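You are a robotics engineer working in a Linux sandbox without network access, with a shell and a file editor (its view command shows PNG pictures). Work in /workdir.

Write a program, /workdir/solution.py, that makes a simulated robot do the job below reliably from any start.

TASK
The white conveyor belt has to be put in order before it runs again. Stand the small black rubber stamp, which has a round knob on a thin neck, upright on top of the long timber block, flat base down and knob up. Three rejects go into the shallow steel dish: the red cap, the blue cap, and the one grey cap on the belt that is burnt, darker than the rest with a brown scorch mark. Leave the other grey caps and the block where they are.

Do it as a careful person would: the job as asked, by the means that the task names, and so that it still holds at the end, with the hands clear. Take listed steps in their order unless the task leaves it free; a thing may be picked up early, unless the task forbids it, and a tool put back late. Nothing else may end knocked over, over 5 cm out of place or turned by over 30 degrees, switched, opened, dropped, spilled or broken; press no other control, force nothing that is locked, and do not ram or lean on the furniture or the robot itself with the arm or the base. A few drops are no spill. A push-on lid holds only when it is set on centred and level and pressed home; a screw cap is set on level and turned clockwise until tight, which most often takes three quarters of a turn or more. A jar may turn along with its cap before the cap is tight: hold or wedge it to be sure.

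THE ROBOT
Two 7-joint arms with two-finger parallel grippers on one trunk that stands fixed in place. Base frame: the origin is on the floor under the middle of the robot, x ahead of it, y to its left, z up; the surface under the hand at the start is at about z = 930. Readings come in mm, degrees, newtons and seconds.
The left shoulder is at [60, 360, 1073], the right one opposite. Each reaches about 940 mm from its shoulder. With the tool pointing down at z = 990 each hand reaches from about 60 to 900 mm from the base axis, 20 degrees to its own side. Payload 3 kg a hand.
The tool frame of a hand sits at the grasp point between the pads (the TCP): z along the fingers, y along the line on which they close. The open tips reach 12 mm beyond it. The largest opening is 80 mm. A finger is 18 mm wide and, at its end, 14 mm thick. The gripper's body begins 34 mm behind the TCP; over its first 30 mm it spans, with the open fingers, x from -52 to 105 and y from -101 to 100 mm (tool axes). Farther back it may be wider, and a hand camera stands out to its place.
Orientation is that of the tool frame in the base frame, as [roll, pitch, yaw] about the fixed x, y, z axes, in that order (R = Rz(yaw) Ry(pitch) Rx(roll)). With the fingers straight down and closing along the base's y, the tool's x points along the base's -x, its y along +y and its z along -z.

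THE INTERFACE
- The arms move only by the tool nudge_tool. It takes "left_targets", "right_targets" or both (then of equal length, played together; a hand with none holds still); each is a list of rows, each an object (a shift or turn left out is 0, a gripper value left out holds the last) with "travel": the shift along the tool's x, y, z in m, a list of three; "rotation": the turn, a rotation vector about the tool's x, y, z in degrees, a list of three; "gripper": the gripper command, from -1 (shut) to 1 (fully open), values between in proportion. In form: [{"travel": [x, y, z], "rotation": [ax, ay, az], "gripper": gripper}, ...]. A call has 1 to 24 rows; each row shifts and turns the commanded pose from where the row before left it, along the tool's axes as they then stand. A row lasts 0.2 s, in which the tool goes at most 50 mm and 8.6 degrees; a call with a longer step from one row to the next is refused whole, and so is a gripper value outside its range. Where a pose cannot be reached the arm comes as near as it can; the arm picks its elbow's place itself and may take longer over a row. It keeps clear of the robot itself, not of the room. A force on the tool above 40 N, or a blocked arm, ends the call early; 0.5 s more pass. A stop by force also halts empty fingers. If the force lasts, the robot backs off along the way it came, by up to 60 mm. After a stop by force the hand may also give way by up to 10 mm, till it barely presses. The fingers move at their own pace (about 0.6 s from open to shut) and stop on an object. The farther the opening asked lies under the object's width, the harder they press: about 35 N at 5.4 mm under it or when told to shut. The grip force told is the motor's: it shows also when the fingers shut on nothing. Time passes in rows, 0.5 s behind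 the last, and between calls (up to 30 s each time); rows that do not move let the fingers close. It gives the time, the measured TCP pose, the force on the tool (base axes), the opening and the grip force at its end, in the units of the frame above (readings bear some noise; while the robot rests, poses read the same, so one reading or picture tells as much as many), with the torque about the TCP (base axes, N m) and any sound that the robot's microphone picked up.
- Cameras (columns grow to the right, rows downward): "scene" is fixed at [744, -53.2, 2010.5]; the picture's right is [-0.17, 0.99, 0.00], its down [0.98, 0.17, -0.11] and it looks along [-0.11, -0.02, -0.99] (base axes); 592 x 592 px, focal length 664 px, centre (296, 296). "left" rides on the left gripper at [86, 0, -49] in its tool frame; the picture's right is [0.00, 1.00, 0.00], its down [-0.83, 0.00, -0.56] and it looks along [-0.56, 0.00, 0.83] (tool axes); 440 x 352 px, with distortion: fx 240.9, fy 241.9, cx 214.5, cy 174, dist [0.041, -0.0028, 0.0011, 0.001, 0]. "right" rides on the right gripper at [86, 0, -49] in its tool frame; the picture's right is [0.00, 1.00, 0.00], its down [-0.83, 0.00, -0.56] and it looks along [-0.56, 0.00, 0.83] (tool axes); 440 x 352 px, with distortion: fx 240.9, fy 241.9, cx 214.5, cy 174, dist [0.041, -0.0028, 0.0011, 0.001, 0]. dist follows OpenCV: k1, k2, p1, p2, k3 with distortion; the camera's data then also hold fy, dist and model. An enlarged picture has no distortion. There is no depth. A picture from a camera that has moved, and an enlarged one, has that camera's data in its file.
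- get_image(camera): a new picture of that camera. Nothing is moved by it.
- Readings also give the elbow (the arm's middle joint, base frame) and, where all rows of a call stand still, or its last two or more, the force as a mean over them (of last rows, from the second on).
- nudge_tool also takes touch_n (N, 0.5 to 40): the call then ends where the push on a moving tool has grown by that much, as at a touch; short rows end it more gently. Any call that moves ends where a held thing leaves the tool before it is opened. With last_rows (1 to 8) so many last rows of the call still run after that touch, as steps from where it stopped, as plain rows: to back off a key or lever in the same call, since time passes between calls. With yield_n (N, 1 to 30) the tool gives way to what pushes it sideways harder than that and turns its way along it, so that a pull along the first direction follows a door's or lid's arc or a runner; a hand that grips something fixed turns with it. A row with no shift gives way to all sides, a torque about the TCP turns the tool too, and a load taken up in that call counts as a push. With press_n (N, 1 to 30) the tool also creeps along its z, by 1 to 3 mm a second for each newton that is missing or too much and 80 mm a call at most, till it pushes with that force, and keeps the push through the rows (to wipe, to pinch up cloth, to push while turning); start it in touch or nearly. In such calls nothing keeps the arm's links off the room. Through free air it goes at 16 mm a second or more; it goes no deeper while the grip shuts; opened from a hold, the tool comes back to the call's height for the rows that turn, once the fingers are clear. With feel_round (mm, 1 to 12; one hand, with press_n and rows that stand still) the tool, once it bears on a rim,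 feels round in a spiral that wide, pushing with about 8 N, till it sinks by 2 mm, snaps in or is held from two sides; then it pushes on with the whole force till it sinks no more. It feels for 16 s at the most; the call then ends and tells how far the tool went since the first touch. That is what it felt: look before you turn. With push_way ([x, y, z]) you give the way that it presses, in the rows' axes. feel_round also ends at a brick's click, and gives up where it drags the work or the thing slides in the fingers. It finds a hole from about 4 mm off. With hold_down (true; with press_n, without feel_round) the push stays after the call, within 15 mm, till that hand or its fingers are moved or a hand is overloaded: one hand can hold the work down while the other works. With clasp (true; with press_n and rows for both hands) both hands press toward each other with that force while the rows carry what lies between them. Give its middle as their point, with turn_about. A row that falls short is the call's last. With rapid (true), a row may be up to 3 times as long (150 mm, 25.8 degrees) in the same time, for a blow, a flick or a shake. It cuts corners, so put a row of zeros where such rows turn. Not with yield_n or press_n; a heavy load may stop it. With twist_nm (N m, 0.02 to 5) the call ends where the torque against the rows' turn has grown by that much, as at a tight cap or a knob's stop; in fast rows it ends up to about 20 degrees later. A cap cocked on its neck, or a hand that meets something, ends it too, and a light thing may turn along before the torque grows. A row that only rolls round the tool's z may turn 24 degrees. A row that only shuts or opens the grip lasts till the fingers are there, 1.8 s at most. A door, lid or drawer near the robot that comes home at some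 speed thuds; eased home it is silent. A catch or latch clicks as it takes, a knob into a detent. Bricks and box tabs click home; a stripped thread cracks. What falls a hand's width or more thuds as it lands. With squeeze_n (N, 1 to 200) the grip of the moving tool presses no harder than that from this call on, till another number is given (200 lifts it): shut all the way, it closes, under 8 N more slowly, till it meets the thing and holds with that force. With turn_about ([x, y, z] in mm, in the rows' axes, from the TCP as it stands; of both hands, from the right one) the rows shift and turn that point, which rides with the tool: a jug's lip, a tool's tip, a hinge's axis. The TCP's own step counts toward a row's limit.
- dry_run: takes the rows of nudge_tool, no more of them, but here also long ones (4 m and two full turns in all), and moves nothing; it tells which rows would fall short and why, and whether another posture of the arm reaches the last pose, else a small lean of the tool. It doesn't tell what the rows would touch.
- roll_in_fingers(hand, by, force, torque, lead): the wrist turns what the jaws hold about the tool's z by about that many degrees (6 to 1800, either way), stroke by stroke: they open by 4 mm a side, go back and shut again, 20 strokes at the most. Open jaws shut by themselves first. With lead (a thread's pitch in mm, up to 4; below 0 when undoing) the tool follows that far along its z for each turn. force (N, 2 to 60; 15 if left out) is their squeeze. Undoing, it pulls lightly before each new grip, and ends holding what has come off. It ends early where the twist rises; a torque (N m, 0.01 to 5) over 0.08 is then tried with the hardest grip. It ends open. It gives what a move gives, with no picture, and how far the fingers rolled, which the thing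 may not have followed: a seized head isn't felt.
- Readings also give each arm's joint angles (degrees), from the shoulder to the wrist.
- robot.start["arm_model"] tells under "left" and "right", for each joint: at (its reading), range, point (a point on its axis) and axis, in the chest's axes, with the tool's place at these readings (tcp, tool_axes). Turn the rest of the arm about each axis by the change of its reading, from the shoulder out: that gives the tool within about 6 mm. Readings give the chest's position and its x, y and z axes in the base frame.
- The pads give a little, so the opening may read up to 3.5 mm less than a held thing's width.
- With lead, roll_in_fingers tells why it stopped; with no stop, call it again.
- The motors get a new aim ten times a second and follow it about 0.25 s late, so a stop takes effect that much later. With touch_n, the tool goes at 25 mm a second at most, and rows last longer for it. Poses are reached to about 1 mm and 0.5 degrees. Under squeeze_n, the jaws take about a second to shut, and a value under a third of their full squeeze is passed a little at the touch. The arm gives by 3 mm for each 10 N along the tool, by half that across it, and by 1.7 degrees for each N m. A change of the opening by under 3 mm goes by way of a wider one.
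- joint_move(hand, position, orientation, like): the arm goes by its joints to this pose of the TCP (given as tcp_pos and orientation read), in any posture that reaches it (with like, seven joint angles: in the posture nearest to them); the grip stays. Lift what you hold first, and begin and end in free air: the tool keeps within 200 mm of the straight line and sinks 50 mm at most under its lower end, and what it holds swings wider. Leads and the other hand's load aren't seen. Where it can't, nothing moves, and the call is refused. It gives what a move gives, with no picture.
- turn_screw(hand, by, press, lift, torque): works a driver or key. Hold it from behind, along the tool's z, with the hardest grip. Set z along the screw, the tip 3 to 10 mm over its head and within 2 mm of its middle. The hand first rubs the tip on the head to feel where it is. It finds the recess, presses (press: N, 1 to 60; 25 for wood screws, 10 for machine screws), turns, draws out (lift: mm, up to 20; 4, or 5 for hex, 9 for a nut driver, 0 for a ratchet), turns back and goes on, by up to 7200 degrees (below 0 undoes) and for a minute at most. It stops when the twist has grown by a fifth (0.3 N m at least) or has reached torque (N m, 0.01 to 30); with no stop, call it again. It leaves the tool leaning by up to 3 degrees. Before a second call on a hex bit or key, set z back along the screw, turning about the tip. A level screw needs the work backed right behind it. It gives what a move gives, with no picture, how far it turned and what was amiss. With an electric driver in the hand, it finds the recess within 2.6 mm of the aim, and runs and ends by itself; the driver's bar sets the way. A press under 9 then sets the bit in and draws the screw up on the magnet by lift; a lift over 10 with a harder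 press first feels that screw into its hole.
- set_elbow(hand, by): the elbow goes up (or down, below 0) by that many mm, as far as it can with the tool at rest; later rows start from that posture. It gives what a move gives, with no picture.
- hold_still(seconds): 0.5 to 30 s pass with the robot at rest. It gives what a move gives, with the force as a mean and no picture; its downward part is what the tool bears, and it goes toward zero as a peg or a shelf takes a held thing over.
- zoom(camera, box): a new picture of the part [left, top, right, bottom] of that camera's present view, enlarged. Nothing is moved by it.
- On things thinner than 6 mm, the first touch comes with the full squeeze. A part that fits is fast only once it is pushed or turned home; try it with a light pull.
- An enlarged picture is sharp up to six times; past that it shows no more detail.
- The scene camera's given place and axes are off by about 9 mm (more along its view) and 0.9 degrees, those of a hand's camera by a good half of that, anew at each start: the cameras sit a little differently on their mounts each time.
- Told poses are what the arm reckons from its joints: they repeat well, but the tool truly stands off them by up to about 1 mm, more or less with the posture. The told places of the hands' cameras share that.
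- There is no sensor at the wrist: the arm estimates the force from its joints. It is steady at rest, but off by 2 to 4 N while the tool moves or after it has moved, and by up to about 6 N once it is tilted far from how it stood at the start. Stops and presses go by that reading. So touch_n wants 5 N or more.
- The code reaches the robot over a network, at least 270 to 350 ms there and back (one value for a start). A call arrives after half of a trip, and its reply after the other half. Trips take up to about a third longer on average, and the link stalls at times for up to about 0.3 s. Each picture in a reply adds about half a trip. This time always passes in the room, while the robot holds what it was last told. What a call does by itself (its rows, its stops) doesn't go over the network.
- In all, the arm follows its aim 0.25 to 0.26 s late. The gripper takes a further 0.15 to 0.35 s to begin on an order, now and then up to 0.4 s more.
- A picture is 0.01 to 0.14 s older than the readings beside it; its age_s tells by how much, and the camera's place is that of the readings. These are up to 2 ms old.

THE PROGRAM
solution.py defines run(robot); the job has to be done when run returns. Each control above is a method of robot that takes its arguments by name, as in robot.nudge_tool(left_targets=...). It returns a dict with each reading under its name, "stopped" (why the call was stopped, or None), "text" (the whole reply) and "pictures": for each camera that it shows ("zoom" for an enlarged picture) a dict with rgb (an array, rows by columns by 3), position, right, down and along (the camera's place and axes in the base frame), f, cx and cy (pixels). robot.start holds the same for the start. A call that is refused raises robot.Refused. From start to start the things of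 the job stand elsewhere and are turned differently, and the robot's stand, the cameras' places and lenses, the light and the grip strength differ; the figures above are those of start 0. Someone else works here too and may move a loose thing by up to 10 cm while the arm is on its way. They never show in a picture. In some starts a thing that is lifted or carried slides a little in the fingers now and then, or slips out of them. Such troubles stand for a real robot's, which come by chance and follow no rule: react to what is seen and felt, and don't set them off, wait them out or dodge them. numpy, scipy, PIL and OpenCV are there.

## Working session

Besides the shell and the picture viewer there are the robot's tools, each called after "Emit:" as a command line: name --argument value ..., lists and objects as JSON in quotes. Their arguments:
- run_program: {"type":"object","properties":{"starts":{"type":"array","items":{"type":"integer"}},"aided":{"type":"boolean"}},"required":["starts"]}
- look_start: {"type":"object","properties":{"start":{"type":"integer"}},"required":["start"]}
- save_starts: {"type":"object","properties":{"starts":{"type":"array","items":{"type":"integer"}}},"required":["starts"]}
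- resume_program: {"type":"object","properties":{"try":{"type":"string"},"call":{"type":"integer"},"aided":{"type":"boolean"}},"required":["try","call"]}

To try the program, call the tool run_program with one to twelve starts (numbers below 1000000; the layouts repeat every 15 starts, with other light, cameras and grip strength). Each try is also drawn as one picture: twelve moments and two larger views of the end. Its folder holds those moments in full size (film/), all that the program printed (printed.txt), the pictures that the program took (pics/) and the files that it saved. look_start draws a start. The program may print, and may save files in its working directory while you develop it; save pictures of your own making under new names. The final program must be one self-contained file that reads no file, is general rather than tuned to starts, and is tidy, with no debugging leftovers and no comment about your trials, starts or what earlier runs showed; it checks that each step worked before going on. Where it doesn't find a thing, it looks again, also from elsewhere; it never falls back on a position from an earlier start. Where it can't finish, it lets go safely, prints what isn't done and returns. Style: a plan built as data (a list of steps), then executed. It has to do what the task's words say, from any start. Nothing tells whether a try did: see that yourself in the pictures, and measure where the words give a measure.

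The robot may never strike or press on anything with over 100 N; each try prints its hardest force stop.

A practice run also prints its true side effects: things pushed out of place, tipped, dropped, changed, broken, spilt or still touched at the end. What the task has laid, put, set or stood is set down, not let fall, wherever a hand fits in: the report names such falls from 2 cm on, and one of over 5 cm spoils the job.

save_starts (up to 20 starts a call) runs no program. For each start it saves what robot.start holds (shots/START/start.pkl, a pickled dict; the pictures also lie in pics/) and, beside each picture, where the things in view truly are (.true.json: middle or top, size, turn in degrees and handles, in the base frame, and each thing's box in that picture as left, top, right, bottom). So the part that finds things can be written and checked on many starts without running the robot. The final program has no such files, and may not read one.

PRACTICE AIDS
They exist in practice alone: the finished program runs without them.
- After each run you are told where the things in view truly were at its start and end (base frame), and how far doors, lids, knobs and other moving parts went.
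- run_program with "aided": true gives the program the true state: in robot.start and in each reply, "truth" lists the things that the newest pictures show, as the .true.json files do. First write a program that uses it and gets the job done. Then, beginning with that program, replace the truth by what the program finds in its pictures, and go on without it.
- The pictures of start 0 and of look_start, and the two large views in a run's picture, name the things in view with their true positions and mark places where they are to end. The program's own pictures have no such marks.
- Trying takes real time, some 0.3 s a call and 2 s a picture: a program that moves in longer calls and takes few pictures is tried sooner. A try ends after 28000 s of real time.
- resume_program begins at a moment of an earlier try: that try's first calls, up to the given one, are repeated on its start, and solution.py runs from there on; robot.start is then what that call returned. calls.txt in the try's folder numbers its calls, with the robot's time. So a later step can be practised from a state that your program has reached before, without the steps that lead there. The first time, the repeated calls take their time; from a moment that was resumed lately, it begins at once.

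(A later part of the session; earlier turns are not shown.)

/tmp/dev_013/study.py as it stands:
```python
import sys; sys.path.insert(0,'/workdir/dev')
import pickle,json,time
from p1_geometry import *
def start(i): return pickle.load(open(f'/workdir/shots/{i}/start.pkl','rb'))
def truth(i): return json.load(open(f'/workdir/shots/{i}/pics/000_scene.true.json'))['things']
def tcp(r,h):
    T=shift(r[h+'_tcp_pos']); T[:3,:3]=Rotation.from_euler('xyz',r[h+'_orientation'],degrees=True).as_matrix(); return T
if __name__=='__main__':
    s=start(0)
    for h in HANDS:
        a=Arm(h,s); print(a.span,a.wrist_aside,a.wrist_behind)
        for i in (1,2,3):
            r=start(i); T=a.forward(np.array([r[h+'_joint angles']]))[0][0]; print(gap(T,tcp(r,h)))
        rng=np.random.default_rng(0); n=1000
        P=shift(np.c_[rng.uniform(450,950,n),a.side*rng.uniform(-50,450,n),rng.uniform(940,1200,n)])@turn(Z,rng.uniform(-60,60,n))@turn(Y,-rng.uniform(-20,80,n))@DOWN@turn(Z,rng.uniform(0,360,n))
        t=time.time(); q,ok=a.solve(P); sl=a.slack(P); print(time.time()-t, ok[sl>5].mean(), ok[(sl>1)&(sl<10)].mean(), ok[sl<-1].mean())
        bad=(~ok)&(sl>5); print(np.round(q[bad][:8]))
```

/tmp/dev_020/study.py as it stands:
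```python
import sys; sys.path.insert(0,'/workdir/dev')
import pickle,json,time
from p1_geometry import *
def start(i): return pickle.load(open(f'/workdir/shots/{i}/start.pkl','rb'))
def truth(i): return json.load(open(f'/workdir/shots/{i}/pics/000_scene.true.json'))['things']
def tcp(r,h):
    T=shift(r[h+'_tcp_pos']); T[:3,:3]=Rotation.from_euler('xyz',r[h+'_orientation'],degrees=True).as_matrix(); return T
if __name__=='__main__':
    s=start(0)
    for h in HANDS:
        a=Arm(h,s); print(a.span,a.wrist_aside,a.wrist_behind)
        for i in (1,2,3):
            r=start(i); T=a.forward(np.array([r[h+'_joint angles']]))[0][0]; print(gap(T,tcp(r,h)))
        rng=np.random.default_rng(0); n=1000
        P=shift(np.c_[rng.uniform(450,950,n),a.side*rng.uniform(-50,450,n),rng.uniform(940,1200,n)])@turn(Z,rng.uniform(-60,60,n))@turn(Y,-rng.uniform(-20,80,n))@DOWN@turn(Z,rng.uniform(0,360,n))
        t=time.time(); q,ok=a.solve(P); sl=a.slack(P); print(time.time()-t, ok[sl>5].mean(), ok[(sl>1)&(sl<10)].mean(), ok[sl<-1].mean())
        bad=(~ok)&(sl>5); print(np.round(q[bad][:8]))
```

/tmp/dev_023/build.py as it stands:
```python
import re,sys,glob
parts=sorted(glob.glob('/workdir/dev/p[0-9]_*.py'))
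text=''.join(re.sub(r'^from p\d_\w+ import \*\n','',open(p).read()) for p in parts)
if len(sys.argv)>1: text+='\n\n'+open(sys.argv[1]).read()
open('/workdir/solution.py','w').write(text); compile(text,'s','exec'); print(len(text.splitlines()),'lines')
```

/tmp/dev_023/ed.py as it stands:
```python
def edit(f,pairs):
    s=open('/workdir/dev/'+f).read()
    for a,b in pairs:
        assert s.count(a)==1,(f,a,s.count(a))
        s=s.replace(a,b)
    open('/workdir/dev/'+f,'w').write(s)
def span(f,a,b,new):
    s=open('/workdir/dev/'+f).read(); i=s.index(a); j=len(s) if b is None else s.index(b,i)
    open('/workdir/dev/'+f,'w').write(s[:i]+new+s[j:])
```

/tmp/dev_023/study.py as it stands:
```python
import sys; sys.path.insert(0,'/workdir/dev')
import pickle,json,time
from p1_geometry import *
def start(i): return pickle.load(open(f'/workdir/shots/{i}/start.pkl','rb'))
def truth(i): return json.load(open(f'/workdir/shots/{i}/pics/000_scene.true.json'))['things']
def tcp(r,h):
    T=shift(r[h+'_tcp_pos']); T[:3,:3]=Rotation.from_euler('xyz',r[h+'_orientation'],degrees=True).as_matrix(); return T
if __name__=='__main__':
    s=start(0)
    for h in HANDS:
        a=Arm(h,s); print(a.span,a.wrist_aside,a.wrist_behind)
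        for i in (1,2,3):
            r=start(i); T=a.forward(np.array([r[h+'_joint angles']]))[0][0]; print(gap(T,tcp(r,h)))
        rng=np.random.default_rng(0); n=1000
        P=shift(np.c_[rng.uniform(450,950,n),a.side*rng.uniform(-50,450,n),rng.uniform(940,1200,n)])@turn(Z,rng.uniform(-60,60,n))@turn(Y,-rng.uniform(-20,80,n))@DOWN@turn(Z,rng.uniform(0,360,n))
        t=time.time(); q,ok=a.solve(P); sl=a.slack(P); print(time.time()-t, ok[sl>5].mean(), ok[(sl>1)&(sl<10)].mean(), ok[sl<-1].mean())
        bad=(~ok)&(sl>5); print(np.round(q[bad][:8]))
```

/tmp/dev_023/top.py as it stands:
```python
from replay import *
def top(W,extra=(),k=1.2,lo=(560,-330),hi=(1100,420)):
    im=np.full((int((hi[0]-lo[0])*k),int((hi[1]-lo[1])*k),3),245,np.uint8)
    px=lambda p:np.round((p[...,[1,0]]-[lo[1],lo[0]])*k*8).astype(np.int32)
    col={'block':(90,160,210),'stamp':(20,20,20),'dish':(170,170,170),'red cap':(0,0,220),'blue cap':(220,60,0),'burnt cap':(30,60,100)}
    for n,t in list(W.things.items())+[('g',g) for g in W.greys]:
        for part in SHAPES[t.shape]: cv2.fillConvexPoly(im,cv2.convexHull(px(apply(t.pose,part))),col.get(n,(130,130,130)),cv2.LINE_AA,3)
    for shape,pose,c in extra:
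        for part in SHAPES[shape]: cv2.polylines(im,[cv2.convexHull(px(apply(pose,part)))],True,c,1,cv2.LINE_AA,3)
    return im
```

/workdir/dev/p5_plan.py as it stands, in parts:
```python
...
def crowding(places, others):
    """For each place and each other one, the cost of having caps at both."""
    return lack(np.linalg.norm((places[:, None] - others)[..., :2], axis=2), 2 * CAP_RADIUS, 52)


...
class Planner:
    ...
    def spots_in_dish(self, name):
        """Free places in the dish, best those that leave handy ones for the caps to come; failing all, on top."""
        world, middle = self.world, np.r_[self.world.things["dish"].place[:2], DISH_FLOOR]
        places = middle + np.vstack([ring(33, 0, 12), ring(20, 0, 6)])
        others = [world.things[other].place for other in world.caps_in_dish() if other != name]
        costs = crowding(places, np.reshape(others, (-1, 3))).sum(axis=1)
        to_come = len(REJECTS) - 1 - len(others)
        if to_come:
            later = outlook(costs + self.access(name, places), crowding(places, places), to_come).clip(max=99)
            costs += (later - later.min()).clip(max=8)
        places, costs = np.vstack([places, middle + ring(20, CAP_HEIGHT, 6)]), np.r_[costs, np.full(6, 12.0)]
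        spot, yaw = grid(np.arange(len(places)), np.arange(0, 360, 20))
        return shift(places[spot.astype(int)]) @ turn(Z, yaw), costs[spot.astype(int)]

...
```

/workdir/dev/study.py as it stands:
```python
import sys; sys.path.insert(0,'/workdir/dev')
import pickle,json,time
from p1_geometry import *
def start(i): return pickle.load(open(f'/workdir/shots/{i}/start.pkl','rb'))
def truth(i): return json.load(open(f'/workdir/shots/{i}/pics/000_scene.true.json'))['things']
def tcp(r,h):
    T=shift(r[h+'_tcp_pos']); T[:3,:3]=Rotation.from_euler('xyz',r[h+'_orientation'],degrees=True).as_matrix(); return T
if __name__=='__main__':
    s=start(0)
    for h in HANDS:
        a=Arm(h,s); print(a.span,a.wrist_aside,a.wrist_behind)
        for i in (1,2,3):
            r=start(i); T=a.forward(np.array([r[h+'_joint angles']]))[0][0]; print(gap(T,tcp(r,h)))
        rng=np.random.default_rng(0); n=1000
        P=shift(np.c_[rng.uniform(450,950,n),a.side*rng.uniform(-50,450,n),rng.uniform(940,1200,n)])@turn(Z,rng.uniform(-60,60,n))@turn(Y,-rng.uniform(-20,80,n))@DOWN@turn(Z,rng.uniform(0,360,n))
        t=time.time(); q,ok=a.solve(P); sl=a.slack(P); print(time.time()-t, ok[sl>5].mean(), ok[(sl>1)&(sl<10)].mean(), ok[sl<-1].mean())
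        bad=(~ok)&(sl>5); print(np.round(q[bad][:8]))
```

```bash
cd /workdir/dev; cat p6_rake.py
```

```text
from p5_plan import *


# ---------------------------------------------------------------- planning to draw in a stamp that no hand reaches
#
# The empty dish serves as a rake: pinched by its wall and stood on edge, it reaches past the fingers.
# Its blade is the part that is low enough to meet the lying stamp. Places on the belt are complex numbers here.

RAYS = np.exp(2j * np.pi * np.arange(24) / 24)
STAMP_DISCS = np.array([*((x, 0, z, 3) for x, z in product((-28, 28), (3, 17))),
                        *((x, 0, 10, 10) for x in (-21, -10, 0, 10, 21)), (0, 0, 48, 5), (0, 0, KNOB_HEIGHT, 11)])
STAMP_CENTRE, STAMP_GYRATION = 16.0, 34.0
BLADE_TOP, RUN_UP, SKIP_HEIGHTS = 26.0, 8.0, np.arange(38.0, 100.0, 10.0)
AIM_ERRORS, FRICTION_ANGLES = np.array([-4.0, 0.0, 4.0]), np.radians([36, 22, 36])
EASY_REACH, PASSING_ROOM, HAND_ROOM, DETOUR = 790.0, 40.0, 80.0, 0.6
SEARCH_STAGES = ((12, 45, 0.6), (6, 35, 1.2), (4, 70, 3.0))
MOVABLE = ("stamp", "dish", *REJECTS)


def planar(points):
    return points[..., 0] + 1j * points[..., 1]


def spatial(places, z=0.0):
    return np.stack(np.broadcast_arrays(places.real, places.imag, z), axis=-1)


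def along_rays(places):
    return np.stack([places.real, places.imag], axis=-1) @ np.array([RAYS.real, RAYS.imag])


def blades(tilt, height):
    """For dishes so tilted and so high over the belt: how far the blade extends along each ray, and the dish's z."""
    sine, cosine = np.sin(np.radians(tilt))[:, None], np.cos(np.radians(tilt))[:, None]
    z, radius = np.array(DISH_PROFILE).T
    lows = z * cosine - radius * sine
    room = BLADE_TOP - height[:, None] - lows + lows.min(axis=1, keepdims=True)
    angles = np.arccos(np.clip(1 - room / (radius * sine), -1, 1))[..., None] * np.linspace(-1, 1, 9)
    arcs = (z * sine)[..., None] + radius[:, None] * (np.cos(angles) * cosine[..., None] + 1j * np.sin(angles))
    extents = np.where(room[..., None] >= 0, along_rays(arcs).max(axis=2), -999).max(axis=1)
    return extents, BELT_Z + height - lows.min(axis=1)


def extent_toward(extents, directions):
    angles = np.abs(np.angle(RAYS / directions[:, None]))
    return (extents * np.maximum(1 - angles / np.angle(RAYS[1]), 0)).sum(axis=1)


def pushed(discs, centre, extents, ways, friction, steps=60):
    """Where the stamp's discs end after blades have gone their ways: it slides with friction and without momentum."""
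    each, radii, step, ahead = np.arange(len(ways)), STAMP_DISCS[:, 3], ways / steps, ways / np.abs(ways)
    for _ in range(steps):
        discs, centre = discs - step[:, None], centre - step
        beyond = along_rays(discs) - extents[:, None]
        gaps = beyond.max(axis=2) - radii
        deepest = gaps.argmin(axis=1)
        normal = RAYS[beyond[each, deepest].argmax(axis=1)]
        lever = 1j * (discs[each, deepest] - radii[deepest] * normal - centre) / STAMP_GYRATION
        sticking = ahead - lever * (lever.conj() * ahead).real / (1 + np.abs(lever) ** 2)
        force = normal * np.exp(1j * np.clip(np.angle(sticking / normal), -friction, friction))
        spin = (lever.conj() * force).real
        size = np.maximum(-gaps[each, deepest], 0) / np.maximum(((force + lever * spin) / normal).real, 0.4)
        turned = (discs - centre[:, None]) * np.exp(1j * size * spin / STAMP_GYRATION)[:, None]
        centre = centre + size * force
        discs = centre[:, None] + turned
    return discs + ways[:, None]


def passing_distance(block, spheres, ways):
    """The least gap to the block that each set of spheres has as it goes its level way."""
    points, axis = spheres[..., :3] - block.place, planar(block.pose[:3, 0])
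    half = (ways / axis)[:, None] / 2
    places, across = planar(points) / axis + half, 1j * half / np.abs(half)
    length, width, height = BLOCK_BOX[1]
    breadth = length * np.abs(across.real) + width * np.abs(across.imag)
    aside = np.max([np.abs(places.real) - np.abs(half.real) - length, np.abs(places.imag) - np.abs(half.imag) - width,
                    np.abs((places / across).real) - breadth], axis=0)
    over = points[..., 2] - height
    gaps = np.where((aside > 0) & (over > 0), np.hypot(aside, over), np.maximum(aside, over))
    return (gaps - spheres[..., 3]).min(axis=1)


def breed(rate, low, high, chance, size=48):
    """Differential evolution in families, each of which starts between its own bounds; gives their best members.

    From stage to stage the worse families die out, and rate is told to be stricter.
    """
    def rated(numbers, bounds, strictness):
        return rate(numbers.reshape(-1, low.shape[1]), bounds.ravel(), strictness).reshape(bounds.shape)

    members = chance.uniform(low[:, None], high[:, None], (len(low), size, low.shape[1]))
    for families, generations, strictness in SEARCH_STAGES:
        costs = rated(members, np.full(members.shape[:2], np.inf), strictness)
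        alive, rows = costs.min(axis=1).argsort()[:families], np.arange(families)[:, None]
        members, costs = members[alive], costs[alive]
        for _ in range(generations):
            ranked = members[rows, costs.argsort(axis=1)]
            leader, one, other = (ranked[rows, chance.integers(0, among, costs.shape)]
                                  for among in (size // 4, size, size))
            trials = members + chance.uniform(0.3, 0.9, (families, size, 1)) * (leader - members + one - other)
            trials = trials.clip(low.min(axis=0), high.max(axis=0))
            tried = rated(trials, costs, strictness)
            members, costs = np.where((tried < costs)[..., None], trials, members), np.minimum(tried, costs)
    return members[rows, costs.argsort(axis=1)[:, :size // 4]].reshape(-1, low.shape[1])


@dataclass
class Stroke:
    """One straight sweep of the dish: the stamp's place, the tool's first pose and way, and the dish's pose in it."""
    hand: str
    place: np.ndarray
    start: np.ndarray
    way: np.ndarray
    hold: np.ndarray
    cost: float
    skip: float = 0.0

    @property
    def end(self):
        return shift(self.way) @ self.start

    @property
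    def lane(self):
        return self.place + np.outer(np.linspace(0, 1, 8), self.way)


class RakePlanner(Planner):
    def __init__(self, arms, world):
        super().__init__(arms, world)
        self.chance = np.random.default_rng(0)

    def remoteness(self, discs):
        """How far a stamp, given by its discs, has to go for an easy grasp: inward, and aside to pass the block."""
        middle, block = (discs[..., :4].mean(axis=-1) + 2 * discs[..., -1]).ravel() / 3, self.world.things["block"]
        sphere, needs = balls(spatial(middle, -999))[:, None], []
        for arm in self.arms.values():
            inward = planar(arm.shoulder) - middle
            aside = np.maximum(PASSING_ROOM - passing_distance(block, sphere, 250 * inward / np.abs(inward)), 0)
            needs.append(np.maximum(np.abs(inward) - EASY_REACH, 0) + DETOUR * aside)
        hemmed = np.maximum(HAND_ROOM - block.distance(spatial(middle, BELT_Z + 15)), 0) / 2
        return (np.min(needs, axis=0) + hemmed).reshape(discs.shape[:-1])

    def swung_up(self, stroke, pose):
        """A pose raised by a stroke's skip; turned about the shoulder, it stays as well in reach."""
        shoulder = self.arms[stroke.hand].shoulder
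        away = pose[:3, 3] - shoulder
        swing = turn(np.cross(away, Z), np.degrees(stroke.skip / np.linalg.norm(away)))
        return shift(shoulder) @ swing @ shift(-shoulder) @ pose

    def with_skip(self, stroke):
        """The stroke with the least skip at which the dish passes over the stamp and the hand clears the block."""
        bulk = np.vstack([HAND_BALLS, carry(stroke.hold, skin_balls("dish"))])
        for skip in SKIP_HEIGHTS:
            stroke = replace(stroke, skip=skip)
            way = between(self.swung_up(stroke, stroke.start), self.swung_up(stroke, stroke.end), 10, 5)
            if self.world.clearance(carry(way, bulk), MOVABLE).min() > 10:
                break
        return stroke

    def laid_out(self, numbers):
        """From a sweep's numbers: the dish's pose just behind the stamp, the tool's, the way, and the blade."""
        heading, length, yaw, tilt, share, height, around, slant, depth, flip = numbers.T
        stamp = self.world.things["stamp"]
        extents, z = blades(tilt, height)
        facing, ahead = np.exp(1j * np.radians(yaw)), np.exp(1j * np.radians(heading))
        left, right = (extent_toward(extents, side * ahead / facing) for side in (1j, -1j))
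        place = planar(apply(stamp.pose, STAMP_CENTRE * Z[None]))[0] + 1j * ahead * (right - share * (left + right))
        discs = (planar(apply(stamp.pose, STAMP_DISCS[:, :3])) - place[:, None]) / facing[:, None]
        gaps = along_rays(discs) - extents[:, None] - STAMP_DISCS[:, 3:] - RUN_UP
        closing = along_rays(ahead / facing)[:, None]
        run = np.where(closing > 0.02, gaps / np.maximum(closing, 0.02), -999).max(axis=2).min(axis=1)
        dishes = shift(spatial(place + run.clip(-200, 60) * ahead, z)) @ turn(Z, yaw) @ turn(Y, tilt)
        tools = dishes @ wall_pinch(around, 1, slant, depth) @ turn(Z, 180.0 * (flip > 0))
        return dishes, tools, length * ahead, extents

    def outcomes(self, dishes, ways, extents):
        """The stamp's discs after each sweep, for each of a few errors of aim and frictions."""
        points = planar(apply(self.world.things["stamp"].pose, np.vstack([STAMP_DISCS[:, :3], STAMP_CENTRE * Z])))
        places = (planar(dishes[:, :3, 3]) + np.outer(AIM_ERRORS, 1j * ways / np.abs(ways))).reshape(-1, 1)
        facing, count = np.tile(planar(dishes[:, :3, 1]) / 1j, len(AIM_ERRORS)), len(AIM_ERRORS)
        points = (points - places) / facing[:, None]
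        after = pushed(points[:, :-1], points[:, -1], np.tile(extents, (count, 1)), np.tile(ways, count) / facing,
                       FRICTION_ANGLES.repeat(len(ways)))
        return (after * facing[:, None] + places).reshape(count, len(ways), len(STAMP_DISCS))

    def rate_strokes(self, hand, numbers, bounds=np.inf, strictness=1.0):
        """What each sweep leaves to do and how tight it is, and whether it is sound; rated only as far as its bound."""
        world, arm, block = self.world, self.arms[hand], self.world.things["block"]
        dishes, tools, ways, extents = self.laid_out(numbers)
        costs = (PINCH_DEPTH - numbers[:, 8]) / 6 + (numbers[:, 5] / 13) ** 2 + np.abs(ways) / 400
        costs += 6 * (numbers[:, 4] - 0.5) ** 2
        sound, some = np.ones(len(costs), bool), np.ones(len(costs), bool)

        def need(values, least, plenty):
            costs[some] += lack(np.maximum(values, least), least, plenty) + strictness * np.maximum(least - values, 0)
            sound[some] &= values > least - 0.5
            return costs < bounds

        ends = np.array([tools, shift(spatial(ways)) @ tools])
        need(np.degrees(np.arcsin(-tools[:, 2, 2])), 12, 30)
        need(arm.wrist_freedom(ends).min(axis=0) / 4, 6, 10)
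        some = need(arm.slack(ends).min(axis=0), 1.5, 10)
        rim = carry(dishes[some], skin_balls("dish"))
        need(passing_distance(block, rim, ways[some]), 3, 8)
        rims = rim[:, ::3] + balls(spatial(np.outer(np.linspace(0, 1, 6), ways[some]).ravel())).reshape(6, -1, 1, 4)
        some = need(world.clearance(rims, ("block", *MOVABLE), 99).min(axis=0), 10, 25)
        body = carry(tools[some], np.vstack([HAND_BALLS, finger_balls(3)]))
        need(lowest(body) - BELT_Z, 28, 40)
        need(lowest(carry(np.linalg.inv(dishes[some]) @ tools[some], HAND_BALLS)), 10, 22)
        some = need(passing_distance(block, body, ways[some]), -2, 8)
        after = self.outcomes(dishes[some], ways[some], extents[some])
        discs = planar(apply(world.things["stamp"].pose, STAMP_DISCS[:, :3]))
        before, left = self.remoteness(discs), self.remoteness(after).mean(axis=0)
        costs[some] += left / 15
        need((before - left) / 2, min(4, before / 4), 10)
        need(np.abs(after - planar(world.dish_home[:3, 3])).min(axis=(0, 2)) / 3, 30, 45)
        trail = np.concatenate([after, (2 * after + discs) / 3])
        trail = balls(spatial(trail, BELT_Z + 15).reshape(-1, 3), 10).reshape(*trail.shape, 4)
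        need(world.clearance(trail, ("block", *MOVABLE), 99).min(axis=0), -6, 15)
        need(block.distance(trail[..., :3]).min(axis=(0, 2)), 0, 10)
        return costs, sound

    def stroke(self, hand):
        """The best sweep that a search finds for a hand, or None.

        A sweep is told by its heading and length; the dish's yaw and tilt, the part of its blade that meets the stamp,
        and its height; the pinch's place on the rim, its slant and depth, and which way round the hand is.
        """
        stamp = self.world.things["stamp"]
        inward = bearing(self.arms[hand].shoulder - stamp.place)
        bounds = np.array([[(inward - 110, inward + 110), (50, 340), (inward + yaw, inward + yaw + 40), (30, 100),
                            (0, 1), (5, 15), (around, around + 130), (-36, 36), (2, PINCH_DEPTH), (-1, 1)]
                           for yaw, around in product(range(-120, 120, 40), (50, 180))], float)
        numbers = breed(lambda *given: self.rate_strokes(hand, *given)[0], bounds[..., 0], bounds[..., 1], self.chance)
        costs, sound = self.rate_strokes(hand, numbers)
        dishes, tools, ways, _ = self.laid_out(numbers)
        for poses in (tools, shift(spatial(ways)) @ tools):
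            costs += np.where(sound, self.postures(hand, poses)[1] / 2, np.inf) + self.shunned(hand, poses)
        best = costs.argmin()
        if np.isinf(costs[best]):
            return None
        hold = np.linalg.inv(tools[best]) @ dishes[best]
        self.last = numbers[best], costs[best]  # DEBUG
        return self.with_skip(Stroke(hand, stamp.place, tools[best], spatial(ways[best]), hold, costs[best]))

    def best_stroke(self):
        """The best sweep of three searches, two of them for the nearer hand; or None."""
        place = self.world.things["stamp"].place
        near, far = sorted(HANDS, key=lambda hand: np.linalg.norm(place - self.arms[hand].shoulder))
        return min(filter(None, map(self.stroke, (near, near, far))), key=lambda stroke: stroke.cost, default=None)

    def gate(self, stroke):
        """Where the dish enters and leaves a stroke's lane: over whichever end is the nearer to the dish."""
        ends, dish = (stroke.start, stroke.end), self.world.things["dish"]
        return self.swung_up(stroke, min(ends, key=lambda end: np.linalg.norm(end[:3, 3] - dish.place)))

    def fetch(self, stroke):
        """The best way to pinch the dish as a stroke needs it, or None."""
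        dish, gate = self.world.things["dish"], self.gate(stroke)
        grasps = dish.pose @ turn(Z, np.arange(0, 360, 5)) @ np.linalg.inv(stroke.hold)
        turns = np.linalg.norm(rotation_vector(gate[:3, :3].T @ grasps[:, :3, :3]), axis=1)
        costs, joints = self.strain(stroke.hand, grasps, (turns / 90) ** 2, OPENINGS["dish"], "dish")
        costs += (np.abs(joints - self.postures(stroke.hand, gate[None])[0]).max(axis=1) / 100) ** 2
        best = costs.argmin()
        return Move(stroke.hand, "home", grasps[best], dish.pose, costs[best]) if costs[best] < np.inf else None
```

```bash
cd /workdir/dev; cat p7_job.py; cat dtest.py
```

```text
from p6_rake import *


# ---------------------------------------------------------------- doing the job

PARK = ((330, 540, 1320), 0, 0)
LOOKOUTS = (((660, 20, 1210), 60, -8), ((560, 130, 1270), -10, -10), ((700, 190, 1250), -90, -10),
            ((800, 90, 1250), -175, -30), ((520, 420, 1230), 170, -20))
WIDTHS = {"stamp": (22.0, 35.0), "cap": (15.0, 44.0), "dish": (1.2, 12.0)}
SEATING = {"stamp": 5.0, "cap": 5.0, "dish": 9.0}
ARRIVAL_HEIGHTS = {"block": 90.0, "dish": 45.0, "belt": LIFT, "home": LIFT}
LANDMARKS = ("block", "stamp", "red cap", "blue cap")
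LEAST_SCORCH = 20.0
LANE_WIDTH = 110.0
ATTEMPTS, PATIENCE = 30, 16


def mirrored(hand, place, heading, lean):
    side = 1.0 if hand == "left" else -1.0
    return hand_pose(np.multiply(place, [1, side, 1]), side * heading, lean)


def unmoved(before, now, slack):
    """Whether two sightings of a thing agree within so many mm and degrees; a block's two ends are alike."""
    ends = (0, 180) if before.shape == "block" else (0,)
    return before.rest == now.rest and any(max(gap(before.pose @ turn(Z, end), now.pose)) < slack for end in ends)


def unreachable(name):
    raise DeadEnd(f"no hand can take hold of the {name} and bring it where it has to go")


@dataclass
class Load:
    """What a hand holds: its name, its pose in the tool's frame, and the fingers' opening on it."""
    hand: str
    name: str
    hold: np.ndarray
    width: float


class Worker:
    def __init__(self, robot):
        self.rig, self.world = Rig(robot), World()
        self.planner = RakePlanner(self.rig.arms, self.world)
        self.load = None
        self.mislaid = set()
        self.dish_borrowed = False

    # ---- getting about

    def carried(self, hand):
        return self.load.name if self.load and self.load.hand == hand else None

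    def bulk(self, hand):
        """Spheres, in the tool's frame, that cover a hand and what it holds."""
        load = [carry(self.load.hold, skin_balls(shape_of(self.load.name)))] if self.carried(hand) else []
        return np.vstack([HAND_BALLS, finger_balls(self.rig.opening(hand)), *load])

    def travel(self, hand, goal, onward=()):
        """Bring the hand to the goal: low and straight for a short way or with a load, else aloft by the joints."""
        rig, name = self.rig, self.carried(hand)
        self.park(HANDS[1 - HANDS.index(hand)])
        start = rig.pose(hand)
        distance, angle = gap(start, goal)
        if (distance < 160 and angle < 50) or name == "dish" or (name and max(start[2, 2], goal[2, 2]) < -0.65):
            for route in islice(self.planner.routes(hand, start, goal, self.bulk(hand), [name]), 6):
                if rig.reaches(hand, np.array([*route, *onward])):
                    for stop in route:
                        rig.glide(hand, stop, CARRY_PACE if name else FREE_PACE)
                    return
        self.fly(hand, goal)

    def fly(self, hand, goal):
        rig, bulk = self.rig, self.bulk(hand)
        pace = CARRY_PACE if self.carried(hand) else FREE_PACE
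        rig.glide(hand, self.planner.aloft(hand, rig.pose(hand), bulk), pace)
        poses, postures = self.planner.flight(hand, rig.joints(hand), goal, bulk)
        for pose, joints in zip(poses, postures):
            if not rig.swing(hand, pose, joints):
                rig.glide(hand, pose, pace)
        rig.glide(hand, poses[-1], pace)
        rig.glide(hand, goal, pace)

    def park(self, hand):
        if gap(self.rig.pose(hand), mirrored(hand, *PARK))[0] > 20:
            self.fly(hand, mirrored(hand, *PARK))

    def stow(self):
        for hand in HANDS:
            self.park(hand)

    # ---- looking

    def views_from(self, posts):
        """A picture from each of the hands' posts that can be got to."""
        for hand, pose in posts:
            try:
                self.travel(hand, pose)
            except Hindrance as hindrance:
                print(f"A view is left out, as {hindrance}")
            else:
                yield self.rig.look(hand)

    def overviews(self):
        """Pictures of the whole belt: from the scene camera, then from each hand at its lookouts."""
        self.stow()
        yield self.rig.look("scene")
        yield from self.views_from((hand, mirrored(hand, *lookout)) for hand, lookout in product(HANDS, LOOKOUTS))

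    def close_ups(self, place, distance=230.0):
        """Pictures of one place, each from another side."""
        return self.views_from(self.planner.viewpoints(place, distance))

    def survey(self):
        """Find the things and the belt's edges, and learn how the cameras sit."""
        world, sightings = self.world, []
        views = list(self.overviews())
        for name in LANDMARKS:
            found = [(view, thing) for view in views for thing in view.find(name, world)[:1]]
            if found:
                best = max((thing for _, thing in found),
                           key=lambda one: one.quality + sum(two.quality for _, two in found if apart(one, two) < 20))
                world.things[name] = best
                sightings += [(view, name, thing) for view, thing in found
                              if apart(thing, best) < (70 if view.camera == "scene" else 30)]
        if "block" not in world.things:
            raise DeadEnd("the block is not seen")
        self.rig.mounts, poses = calibrate(sightings, world.things, self.rig.mounts)
        for name, pose in poses.items():
            world.things[name].pose = pose
        for view in views:
            view.set_mount(self.rig.mounts[view.camera])
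            view.mask_robot()
        dishes = [dish for view in views for dish in view.find_dish(world)]
        if dishes:
            self.note_dish(max(dishes, key=lambda dish: dish.quality))
        world.low, world.high = belt_edges(views, world)
        world.greys = grey_caps(views, world)

    def pick_out_burnt_cap(self):
        """Look closely at the grey caps, the darkest first, till one shows the scorch mark."""
        world = self.world
        self.stow()
        scene = self.rig.look("scene")
        doubtful = list(world.greys)
        for cap in world.greys:
            if any(cap is other for other in doubtful) and scene.sees(cap.place + ring(25, 0, 8), world).all():
                close = self.rig.enlarge(scene, cap.place, 170)
                doubtful = [other for other in doubtful if not close.sees(other.place + ring(25, 0, 8), world).all()]
                if self.spot("burnt cap", close):
                    return
        for cap in doubtful + world.greys:
            view = next(self.close_ups(cap.place), None)
            if view and self.spot("burnt cap", self.rig.enlarge(view, cap.place, 120)):
                return
        raise DeadEnd("no grey cap shows a scorch mark")

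    def burnt_caps(self, view):
        """What may be the burnt cap in a picture: a scorched cap, or once that was seen, a grey one in its place."""
        world, last = self.world, self.world.things.get("burnt cap")
        caps = [cap for cap in view.find("grey cap", world) if not world.in_dish(cap.place)]
        found = sorted((cap for cap in caps if view.scorch(cap) > LEAST_SCORCH), key=view.scorch, reverse=True)
        if last:
            leeway = 60 if "burnt cap" in self.mislaid else 20
            found += [cap for cap in caps
                      if apart(cap, last) < leeway and all(apart(cap, grey) > 25 for grey in world.greys)]
            if world.in_dish(last.place) or "burnt cap" in self.mislaid:
                found += view.find_grey_in_dish(world) if "dish" in world.things else []
        return found

    def note_dish(self, dish):
        """Take in a sighting of the dish. Its home, and the caps in it, go along where someone else has moved it."""
        world, last = self.world, self.world.things.get("dish")
        if last and apart(last, dish) < 15 and dish.quality < last.quality - 0.1 and "dish" not in self.mislaid:
            return
        if last is None or (apart(last, dish) > 20 and not self.dish_borrowed):
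            world.dish_home = dish.pose
            for name in world.caps_in_dish():
                world.things[name].pose = shift(dish.place - last.place) @ world.things[name].pose
        world.things["dish"] = dish
        self.dish_borrowed &= max(gap(world.dish_home, dish.pose)) > 20

    def spot(self, name, view):
        """Take a thing's place from a picture, if the picture shows it."""
        world = self.world
        if name == "dish":
            found = view.find_dish(world)
        else:
            found = self.burnt_caps(view) if name == "burnt cap" else view.find(name, world)
        if not found:
            return False
        if name == "dish":
            self.note_dish(found[0])
        else:
            world.things[name] = found[0]
        if name == "burnt cap":
            world.greys = [grey for grey in world.greys if apart(grey, found[0]) > 20]
        self.mislaid.discard(name)
        return True

    def search(self, name):
        """Look for a thing where it was last known, then all over the belt."""
        last = self.world.things.get(name)
        near = islice(self.close_ups(last.place + 10 * Z, 300.0), 2) if last and name != "block" else []
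        if not any(self.spot(name, view) for view in chain(near, self.overviews())):
            self.mislaid.add(name)
            raise DeadEnd(f"the {name} is not found")

    def locate(self, *names):
        for name in names:
            if name not in self.world.things or name in self.mislaid:
                self.search(name)

    def stays(self, name, hand, slack):
        """Look at a thing again, from a hand that hovers there if it can, and tell whether it is where it was.

        A hand with a load does not go searching: the load is to be put down first.
        """
        before, hover = self.world.things[name], self.rig.pose(hand)
        if name == "block" and not self.rig.look("scene").belies(before):
            return True
        if name == "block" or not any(self.spot(name, self.rig.look(camera)) for camera in (hand, "scene")):
            if self.load:
                self.mislaid.add(name)
                raise Hindrance(hand, hover, f"the {name} is not seen where it was")
            self.search(name)
            if unmoved(before, self.world.things[name], slack):
                self.travel(hand, hover)
        return unmoved(before, self.world.things[name], slack)

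    # ---- handling

    def take(self, name, move):
        """Grip and lift a thing. Tells False, with nothing touched, where it lies otherwise than planned for."""
        rig, hand, planned = self.rig, move.hand, self.world.things[name]
        rig.grip(hand, OPENINGS[planned.shape])
        self.travel(hand, backed(move.grasp, LAST_LOOK[planned.shape]), [move.grasp])
        if not self.stays(name, hand, 10):
            return False
        hold = np.linalg.inv(move.grasp) @ planned.pose
        grasp = self.world.things[name].pose @ np.linalg.inv(hold)
        self.mislaid.add(name)
        rig.glide(hand, backed(grasp, 30), CARRY_PACE)
        rig.glide(hand, grasp, SLOW_PACE, touch_n=10)
        width = rig.grip(hand, 0)
        least, most = WIDTHS[planned.shape]
        if not least < width < most:
            raise Mishap(f"the fingers shut to {width:.0f} mm on the {name}")
        self.load = Load(hand, name, hold, width)
        self.dish_borrowed |= name == "dish"
        rig.glide(hand, lifted(grasp), SLOW_PACE)
        self.check_hold()
        return True

    def check_hold(self, may_slide=False):
        load = self.load
        before, load.width = load.width, self.rig.opening(load.hand)
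        if load.width < 1.2:
            self.lose_track()
            raise Mishap(f"the {load.name} has slipped out of the fingers")
        if abs(load.width - before) > 5 and not may_slide:
            raise Mishap(f"the {load.name} has slid in the fingers")

    def lose_track(self):
        load, self.load = self.load, None
        thing, held = self.world.things[load.name], self.rig.pose(load.hand) @ load.hold
        thing.pose = shift((held[:3, 3] - thing.place) * [1, 1, 0]) @ thing.pose
        if load.name == "dish":
            thing.pose = shift(thing.place) @ turn(Z, twist(held))

    def deliver(self, goal):
        """Carry the held thing to the goal, see that the goal has not moved, and set the thing down there."""
        rig, planner, load = self.rig, self.planner, self.load
        for _ in range(3):
            release, cost = planner.release(load.name, planner.rests(load.name, goal), load.hand, load.hold,
                                            rig.joints(load.hand))
            if not np.isfinite(cost):
                break
            hover = planner.raised(load.hand, release, ARRIVAL_HEIGHTS[goal])
            doorstep = planner.doorstep(rig.pose(load.hand), hover, self.bulk(load.hand), [load.name])
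            if goal == "dish" and doorstep is not None:
                self.travel(load.hand, doorstep, [hover])
                self.check_hold()
            self.travel(load.hand, hover, [lifted(release), release])
            self.check_hold(may_slide=goal == "dish")
            if goal in ("belt", "home") or self.stays(goal, load.hand, 6):
                return self.set_down(release, goal)
        raise DeadEnd(f"there is no way to leave the {load.name} at the {goal}")

    def put_aside(self):
        """Put down what is held: the dish in its own place if the hand can, and anything else on a free spot."""
        if self.load.name == "dish":
            with suppress(DeadEnd):
                return self.deliver("home")
        self.deliver("belt")

    def set_down(self, release, goal):
        """Lower the held thing till it is felt to stand, let go, and draw the hand back."""
        rig, load = self.rig, self.load
        rig.glide(load.hand, lifted(release), CARRY_PACE)
        force = SEATING[shape_of(load.name)]
        rig.feel(load.hand, lifted(release, 8), SLOW_PACE, touch_n=force + 3)
        touched = rig.feel(load.hand, lifted(release, -14), FINE_PACE, touch_n=force)
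        self.check_hold(may_slide=goal != "block")
        if not touched and goal == "block":
            rig.glide(load.hand, lifted(release), SLOW_PACE)
            self.mislaid.add(goal)
            raise Mishap(f"the {load.name} meets no {goal}")
        self.world.things[load.name].pose = release @ load.hold
        self.let_go(load.hand, RELEASE_OPENINGS[shape_of(load.name)])

    def let_go(self, hand, opening):
        self.rig.grip(hand, opening)
        self.load, pose = None, self.rig.pose(hand)
        self.rig.glide(hand, backed(pose, 30), SLOW_PACE)
        self.rig.glide(hand, backed(pose), CARRY_PACE)

    def recover(self):
        """After a mishap: put down what a hand still holds, and draw low hands back."""
        rig = self.rig
        for _ in range(3):
            with suppress(Exception):
                if self.load:
                    self.check_hold()
                    self.put_aside()
        if self.load:
            pose = rig.pose(self.load.hand)
            rig.feel(self.load.hand, lifted(pose, BELT_Z - pose[2, 3]), SLOW_PACE, touch_n=6)
            self.lose_track()
        for hand in HANDS:
            if rig.pose(hand)[2, 3] < SAFE_LEVEL - 20:
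                with suppress(Mishap):
                    self.let_go(hand, min(rig.opening(hand) + 20, FULL_OPENING))

    def carry_out(self, name, move):
        """Make a move and see where the thing ends. Tells False where the thing had been moved beforehand."""
        if not self.take(name, move):
            return False
        self.deliver(move.goal)
        if not self.spot(name, self.rig.look(move.hand)):
            self.search(name)
        return True

    def make_way(self, name):
        """Bring a cap forward while there is no stamp on the block for the arm to sweep off."""
        self.locate("block", name)
        move = self.planner.lies_past_block(name) and self.planner.move(name, "belt")
        return not move or self.carry_out(name, move)

    def arrived(self, name, goal):
        thing = self.world.things[name]
        if goal == "dish":
            return bool(self.world.in_dish(thing.place))
        return thing.rest == "standing" and thing.floor == BLOCK_TOP

    def bring(self, name, goal):
        """One try at bringing a thing to its goal, or nearer to it; tells whether it is seen to be there."""
        self.locate(goal, name)
        if not self.arrived(name, goal):
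            move = self.planner.next_move(name, goal)
            if move:
                self.carry_out(name, move)
            elif name == "stamp":
                self.rake()
            else:
                unreachable(name)
        return self.arrived(name, goal)

    # ---- raking

    def clear_away(self, places):
        """Move the rejects that lie near these places to free spots, and tell whether any was moved."""
        self.planner.reserved, moved = places, False
        for name in REJECTS:
            cap = self.world.things.get(name)
            near = cap and np.linalg.norm(cap.place - places, axis=1).min() < LANE_WIDTH
            move = near and self.planner.move(name, "belt")
            moved |= bool(move and self.carry_out(name, move))
        return moved

    def rake(self):
        """Clear the stamp's way, sweep it nearer with the empty dish, and see where things then lie."""
        world, planner = self.world, self.planner
        place = world.things["stamp"].place
        if self.clear_away(place[None]):
            return
        self.locate("dish")
        if world.caps_in_dish():
            raise DeadEnd("the stamp lies out of reach, and the dish is no longer free to serve as a rake")
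        stroke = planner.best_stroke()
        if stroke is None:
            raise DeadEnd("the stamp lies out of reach, even for the dish as a rake")
        self.clear_away(stroke.lane)
        fetch = planner.fetch(stroke)
        if fetch is None:
            self.carry_out("dish", planner.move("dish", "belt") or unreachable("dish"))
            fetch = planner.fetch(stroke) or unreachable("dish")
        gate = planner.gate(stroke)
        if self.take("dish", fetch):
            self.sweep(stroke, gate)
            self.put_aside()
            self.stow()
            scene = self.rig.look("scene")
            for name in ("block", *MOVABLE):
                self.spot(name, scene)

    def sweep(self, stroke, gate):
        """Pass the dish low over the stamp, dip it in behind and, unless it has met something, draw it along."""
        rig, planner, hand, stamp = self.rig, self.planner, stroke.hand, self.world.things["stamp"]
        self.travel(hand, gate, [planner.swung_up(stroke, stroke.start), stroke.start])
        self.check_hold()
        self.mislaid |= {"stamp", "block"}
        rig.feel(hand, planner.swung_up(stroke, stroke.start), CARRY_PACE)
        if not rig.stopped:
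            rig.feel(hand, stroke.start, SLOW_PACE, touch_n=12)
        self.check_hold()
        dipped = rig.pose(hand)
        if gap(dipped, stroke.start)[0] < 12:
            rig.feel(hand, shift(stroke.way) @ dipped, SWEEP_PACE)
            stamp.pose = shift((rig.pose(hand) - dipped)[:3, 3] * [1, 1, 0]) @ stamp.pose
            self.check_hold()
            rig.glide(hand, shift(-8 * unit(stroke.way)) @ rig.pose(hand), SLOW_PACE)
        rig.glide(hand, planner.swung_up(stroke, rig.pose(hand)), CARRY_PACE)
        rig.glide(hand, gate, CARRY_PACE)
        self.check_hold()

    def return_dish(self):
        """One try at putting the dish back, if it has served as a rake; tells whether it is seen to be in its place."""
        self.locate("dish")
        if self.dish_borrowed:
            self.carry_out("dish", self.planner.next_move("dish", "home") or unreachable("dish"))
        return not self.dish_borrowed

    def review(self):
        """Look at all four things again, so that any that is out of place is fetched once more."""
        self.stow()
        scene = self.rig.look("scene")
        for name in ("dish", "stamp", *REJECTS):
            thing = self.world.things.get(name)
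            seen = thing is not None and scene.sees(thing.place[None]).all()
            if not (seen and self.spot(name, self.rig.enlarge(scene, thing.place, 240))):
                self.mislaid.add(name)


@dataclass
class Step:
    what: str
    action: object
    arguments: tuple = ()


TIDYING = [
    Step("stand the stamp on the block", Worker.bring, ("stamp", "block")),
    Step("leave the dish in its place", Worker.return_dish),
    *(Step(f"put the {name} into the dish", Worker.bring, (name, "dish")) for name in REJECTS),
]
PLAN = [
    Step("survey the belt", Worker.survey),
    Step("pick out the burnt cap", Worker.pick_out_burnt_cap),
    *(Step(f"have the {name} on the near side of the block", Worker.make_way, (name,)) for name in REJECTS),
    *TIDYING,
    Step("look the work over", Worker.review),
    *TIDYING,
    Step("draw the hands clear", Worker.stow),
]


def execute(worker, step):
    """Try a step till it works, and tell whether it did. A step that has more to do tells False."""
    patience = PATIENCE
    for _ in range(ATTEMPTS):
        try:
            if step.action(worker, *step.arguments) in (True, None):
                return True
        except Exception as trouble:
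            print(f"Trying to {step.what}: {trouble}")
            if isinstance(trouble, Hindrance):
                worker.planner.hindered[trouble.hand].append(trouble.pose)
            with suppress(Exception):
                worker.recover()
            patience -= getattr(trouble, "weight", DeadEnd.weight)
            if patience <= 0:
                break
    return False


def run(robot):
    worker = Worker(robot)
    done = {step.what: execute(worker, step) for step in PLAN}
    undone = [what for what, worked in done.items() if not worked]
    print("Not done: " + "; ".join(undone) if undone else "All done.")
from top import *
from study import start
def sim(W,arms):
    P=RakePlanner(arms,W); out=[]; t=time.time()
    for n in REJECTS:
        m=P.next_move(n,'dish')
        if m and m.goal=='belt':
            W.things[n].pose=m.rest; out.append('relay'); m=P.move(n,'dish')
        if not m: out.append('NONE'); continue
        W.things[n].pose=m.rest; W.things[n].floor=DISH_FLOOR
        d=m.rest[:3,3]-W.things['dish'].place
        out.append('%s %.1f r%.0f a%.0f z%.0f'%(m.hand[0],m.cost,np.hypot(*d[:2]),bearing(d),d[2]))
    return out,'%.0fs'%(time.time()-t)
for spec in sys.argv[1:]:
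    run,i,n=spec.split(':')[:3]; i=int(i)
    f=sorted(f for f in glob.glob(f'/workdir/runs/{run}_start{i}/view???.pkl') if int(f[-7:-4])>=int(n))[0]
    W=load(f)[1]; W.things.pop('stamp')
    if spec.count(':')>2: W.things['dish'].pose=shift([*map(float,spec.split(':')[3].split(',')),0])@W.things['dish'].pose
    print(spec,W.things['dish'].place[:2],W.low,*sim(W,{h:Arm(h,start(i%15)) for h in HANDS}),flush=True)
```

```bash
cd /workdir/dev; cp -r /workdir/dev /tmp/dev_025pre; ls /workdir/runs | tail -30; OMP_NUM_THREADS=1 ./py dtest.py 024:118:170 024:107:40 024:108:40 024:109:40 024:111:40 024:112:40 024:105:40
```

```text
020_start70
020_start76
020_start80
020_start85
020_start95
021_start50
021_start80
021_start85
021_start95
022_start13
023_start31
023_start35
023_start40
023_start43
023_start46
023_start50
023_start80
023_start85
024_start105
024_start106
024_start107
024_start108
024_start109
024_start110
024_start111
024_start112
024_start115
024_start118
024_start130
024_start91
024:118:170 [ 469.7 -237. ] [ 377. -664.] ['r 1.4 r33 a-60 z26', 'l 1.1 r20 a-180 z26', 'r 2.3 r33 a30 z26'] 3sTraceback (most recent call last):
  File "/workdir/dev/dtest.py", line 17, in <module>
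    W=load(f)[1]; W.things.pop('stamp')
                  ~~~~~~~~~~~~^^^^^^^^^
KeyError: 'stamp'
```

```bash
cd /workdir/dev; sed -i "s/W.things.pop('stamp')/W.things.pop('stamp',None)/" dtest.py; OMP_NUM_THREADS=1 ./py dtest.py 024:118:170 024:107:70 024:108:70 024:109:70 024:111:70 024:112:70 024:105:70
```

```text
024:118:170 [ 469.7 -237. ] [ 377. -664.] ['r 1.4 r33 a-60 z26', 'l 1.1 r20 a-180 z26', 'r 2.3 r33 a30 z26'] 3s
024:107:70 [ 501.4 -457.4] [ 425. -805.] ['r 7.6 r33 a60 z26', 'r 3.6 r20 a180 z26', 'r 2.2 r33 a-30 z26'] 4s
024:108:70 [ 509.8 -338.6] [ 326. -814.] ['r 0.7 r20 a180 z26', 'r 1.2 r33 a60 z26', 'r 1.0 r33 a-60 z26'] 2s
024:109:70 [ 626.6 -444. ] [ 476. -757.] ['r 2.4 r20 a-60 z26', 'relay', 'r 1.3 r33 a150 z26', 'r 3.9 r33 a60 z26'] 4s
024:111:70 [ 760.2 -486.9] [ 527. -811.] ['r 0.7 r20 a60 z26', 'relay', 'r 1.7 r33 a-60 z26', 'r 5.8 r33 a180 z26'] 3s
024:112:70 [ 682.7 -364.5] [  476. -1000.] ['r 0.8 r20 a0 z26', 'r 2.2 r33 a-150 z26', 'r 3.9 r33 a120 z26'] 4s
024:105:70 [ 471.4 -367.9] [ 326. -817.] ['r 1.0 r33 a30 z26', 'r 1.9 r33 a-90 z26', 'r 1.1 r33 a150 z26'] 3s
```

```bash
cd /workdir/dev; cat > /tmp/e.py <<'EOF'
import sys; sys.path.insert(0,'/workdir/dev')
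from ed import *
edit('/workdir/dev/p5_plan.py',[("""        costs = crowding(places, np.reshape(others, (-1, 3))).sum(axis=1)
""","""        costs = crowding(places, np.reshape(others, (-1, 3))).sum(axis=1) + np.repeat([0.0, 0.7], [12, 6])
""")])
EOF
python3 /tmp/e.py; OMP_NUM_THREADS=1 ./py dtest.py 024:118:170 024:107:70 024:108:70 024:109:70 024:111:70 024:112:70 024:105:70; python3 build.py hook.py
```

```text
024:118:170 [ 469.7 -237. ] [ 377. -664.] ['r 1.4 r33 a-60 z26', 'l 1.1 r20 a-180 z26', 'r 2.3 r33 a30 z26'] 3s
024:107:70 [ 501.4 -457.4] [ 425. -805.] ['r 7.6 r33 a60 z26', 'r 3.6 r20 a180 z26', 'r 2.2 r33 a-30 z26'] 4s
024:108:70 [ 509.8 -338.6] [ 326. -814.] ['r 0.7 r20 a180 z26', 'r 1.2 r33 a60 z26', 'r 1.0 r33 a-60 z26'] 2s
024:109:70 [ 626.6 -444. ] [ 476. -757.] ['r 2.4 r20 a-60 z26', 'relay', 'r 1.3 r33 a150 z26', 'r 3.9 r33 a60 z26'] 4s
024:111:70 [ 760.2 -486.9] [ 527. -811.] ['r 0.7 r20 a60 z26', 'relay', 'r 1.7 r33 a-60 z26', 'r 5.8 r33 a180 z26'] 3s
024:112:70 [ 682.7 -364.5] [  476. -1000.] ['r 0.8 r20 a0 z26', 'r 2.2 r33 a-150 z26', 'r 3.9 r33 a120 z26'] 4s
024:105:70 [ 471.4 -367.9] [ 326. -817.] ['r 1.0 r33 a30 z26', 'r 1.9 r33 a-90 z26', 'r 1.1 r33 a150 z26'] 3s
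1993 linesTraceback (most recent call last):
  File "/tmp/e.py", line 3, in <module>
    edit('/workdir/dev/p5_plan.py',[("""        costs = crowding(places, np.reshape(others, (-1, 3))).sum(axis=1)
    ~~~~^^^^^^^^^^^^^^^^^^^^^^^^^^^^^^^^^^^^^^^^^^^^^^^^^^^^^^^^^^^^^^^^^^^^^^^^^^^^^^^^^^^^^^^^^^^^^^^^^^^^^^^^^
    ""","""        costs = crowding(places, np.reshape(others, (-1, 3))).sum(axis=1) + np.repeat([0.0, 0.7], [12, 6])
    ^^^^^^^^^^^^^^^^^^^^^^^^^^^^^^^^^^^^^^^^^^^^^^^^^^^^^^^^^^^^^^^^^^^^^^^^^^^^^^^^^^^^^^^^^^^^^^^^^^^^^^^^^^^^^^^^^
    """)])
    ^^^^^^
  File "/workdir/dev/ed.py", line 2, in edit
    s=open('/workdir/dev/'+f).read()
      ~~~~^^^^^^^^^^^^^^^^^^^
FileNotFoundError: [Errno 2] No such file or directory: '/workdir/dev//workdir/dev/p5_plan.py'
```

```bash
cd /workdir/dev; sed -i "s#'/workdir/dev/p5_plan.py'#'p5_plan.py'#" /tmp/e.py; python3 /tmp/e.py; OMP_NUM_THREADS=1 ./py dtest.py 024:118:170 024:107:70 024:108:70 024:109:70 024:111:70 024:112:70 024:105:70; python3 build.py hook.py
```

```text
024:118:170 [ 469.7 -237. ] [ 377. -664.] ['r 1.4 r33 a-60 z26', 'l 1.4 r20 a-180 z26', 'r 2.3 r33 a30 z26'] 3s
024:107:70 [ 501.4 -457.4] [ 425. -805.] ['r 7.6 r33 a60 z26', 'r 4.3 r20 a180 z26', 'r 2.2 r33 a-30 z26'] 4s
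024:108:70 [ 509.8 -338.6] [ 326. -814.] ['r 0.8 r33 a150 z26', 'r 1.0 r33 a0 z26', 'r 2.2 r33 a-120 z26'] 3s
024:109:70 [ 626.6 -444. ] [ 476. -757.] ['r 2.7 r33 a-90 z26', 'relay', 'r 0.9 r33 a150 z26', 'r 2.5 r33 a30 z26'] 3s
024:111:70 [ 760.2 -486.9] [ 527. -811.] ['r 0.7 r33 a30 z26', 'relay', 'r 1.8 r33 a180 z26', 'r 4.5 r33 a-60 z26'] 3s
024:112:70 [ 682.7 -364.5] [  476. -1000.] ['r 0.8 r33 a150 z26', 'r 1.5 r33 a30 z26', 'r 1.9 r33 a-90 z26'] 2s
024:105:70 [ 471.4 -367.9] [ 326. -817.] ['r 1.1 r33 a30 z26', 'r 1.3 r33 a-90 z26', 'r 1.1 r33 a150 z26'] 3s
1993 lines
```

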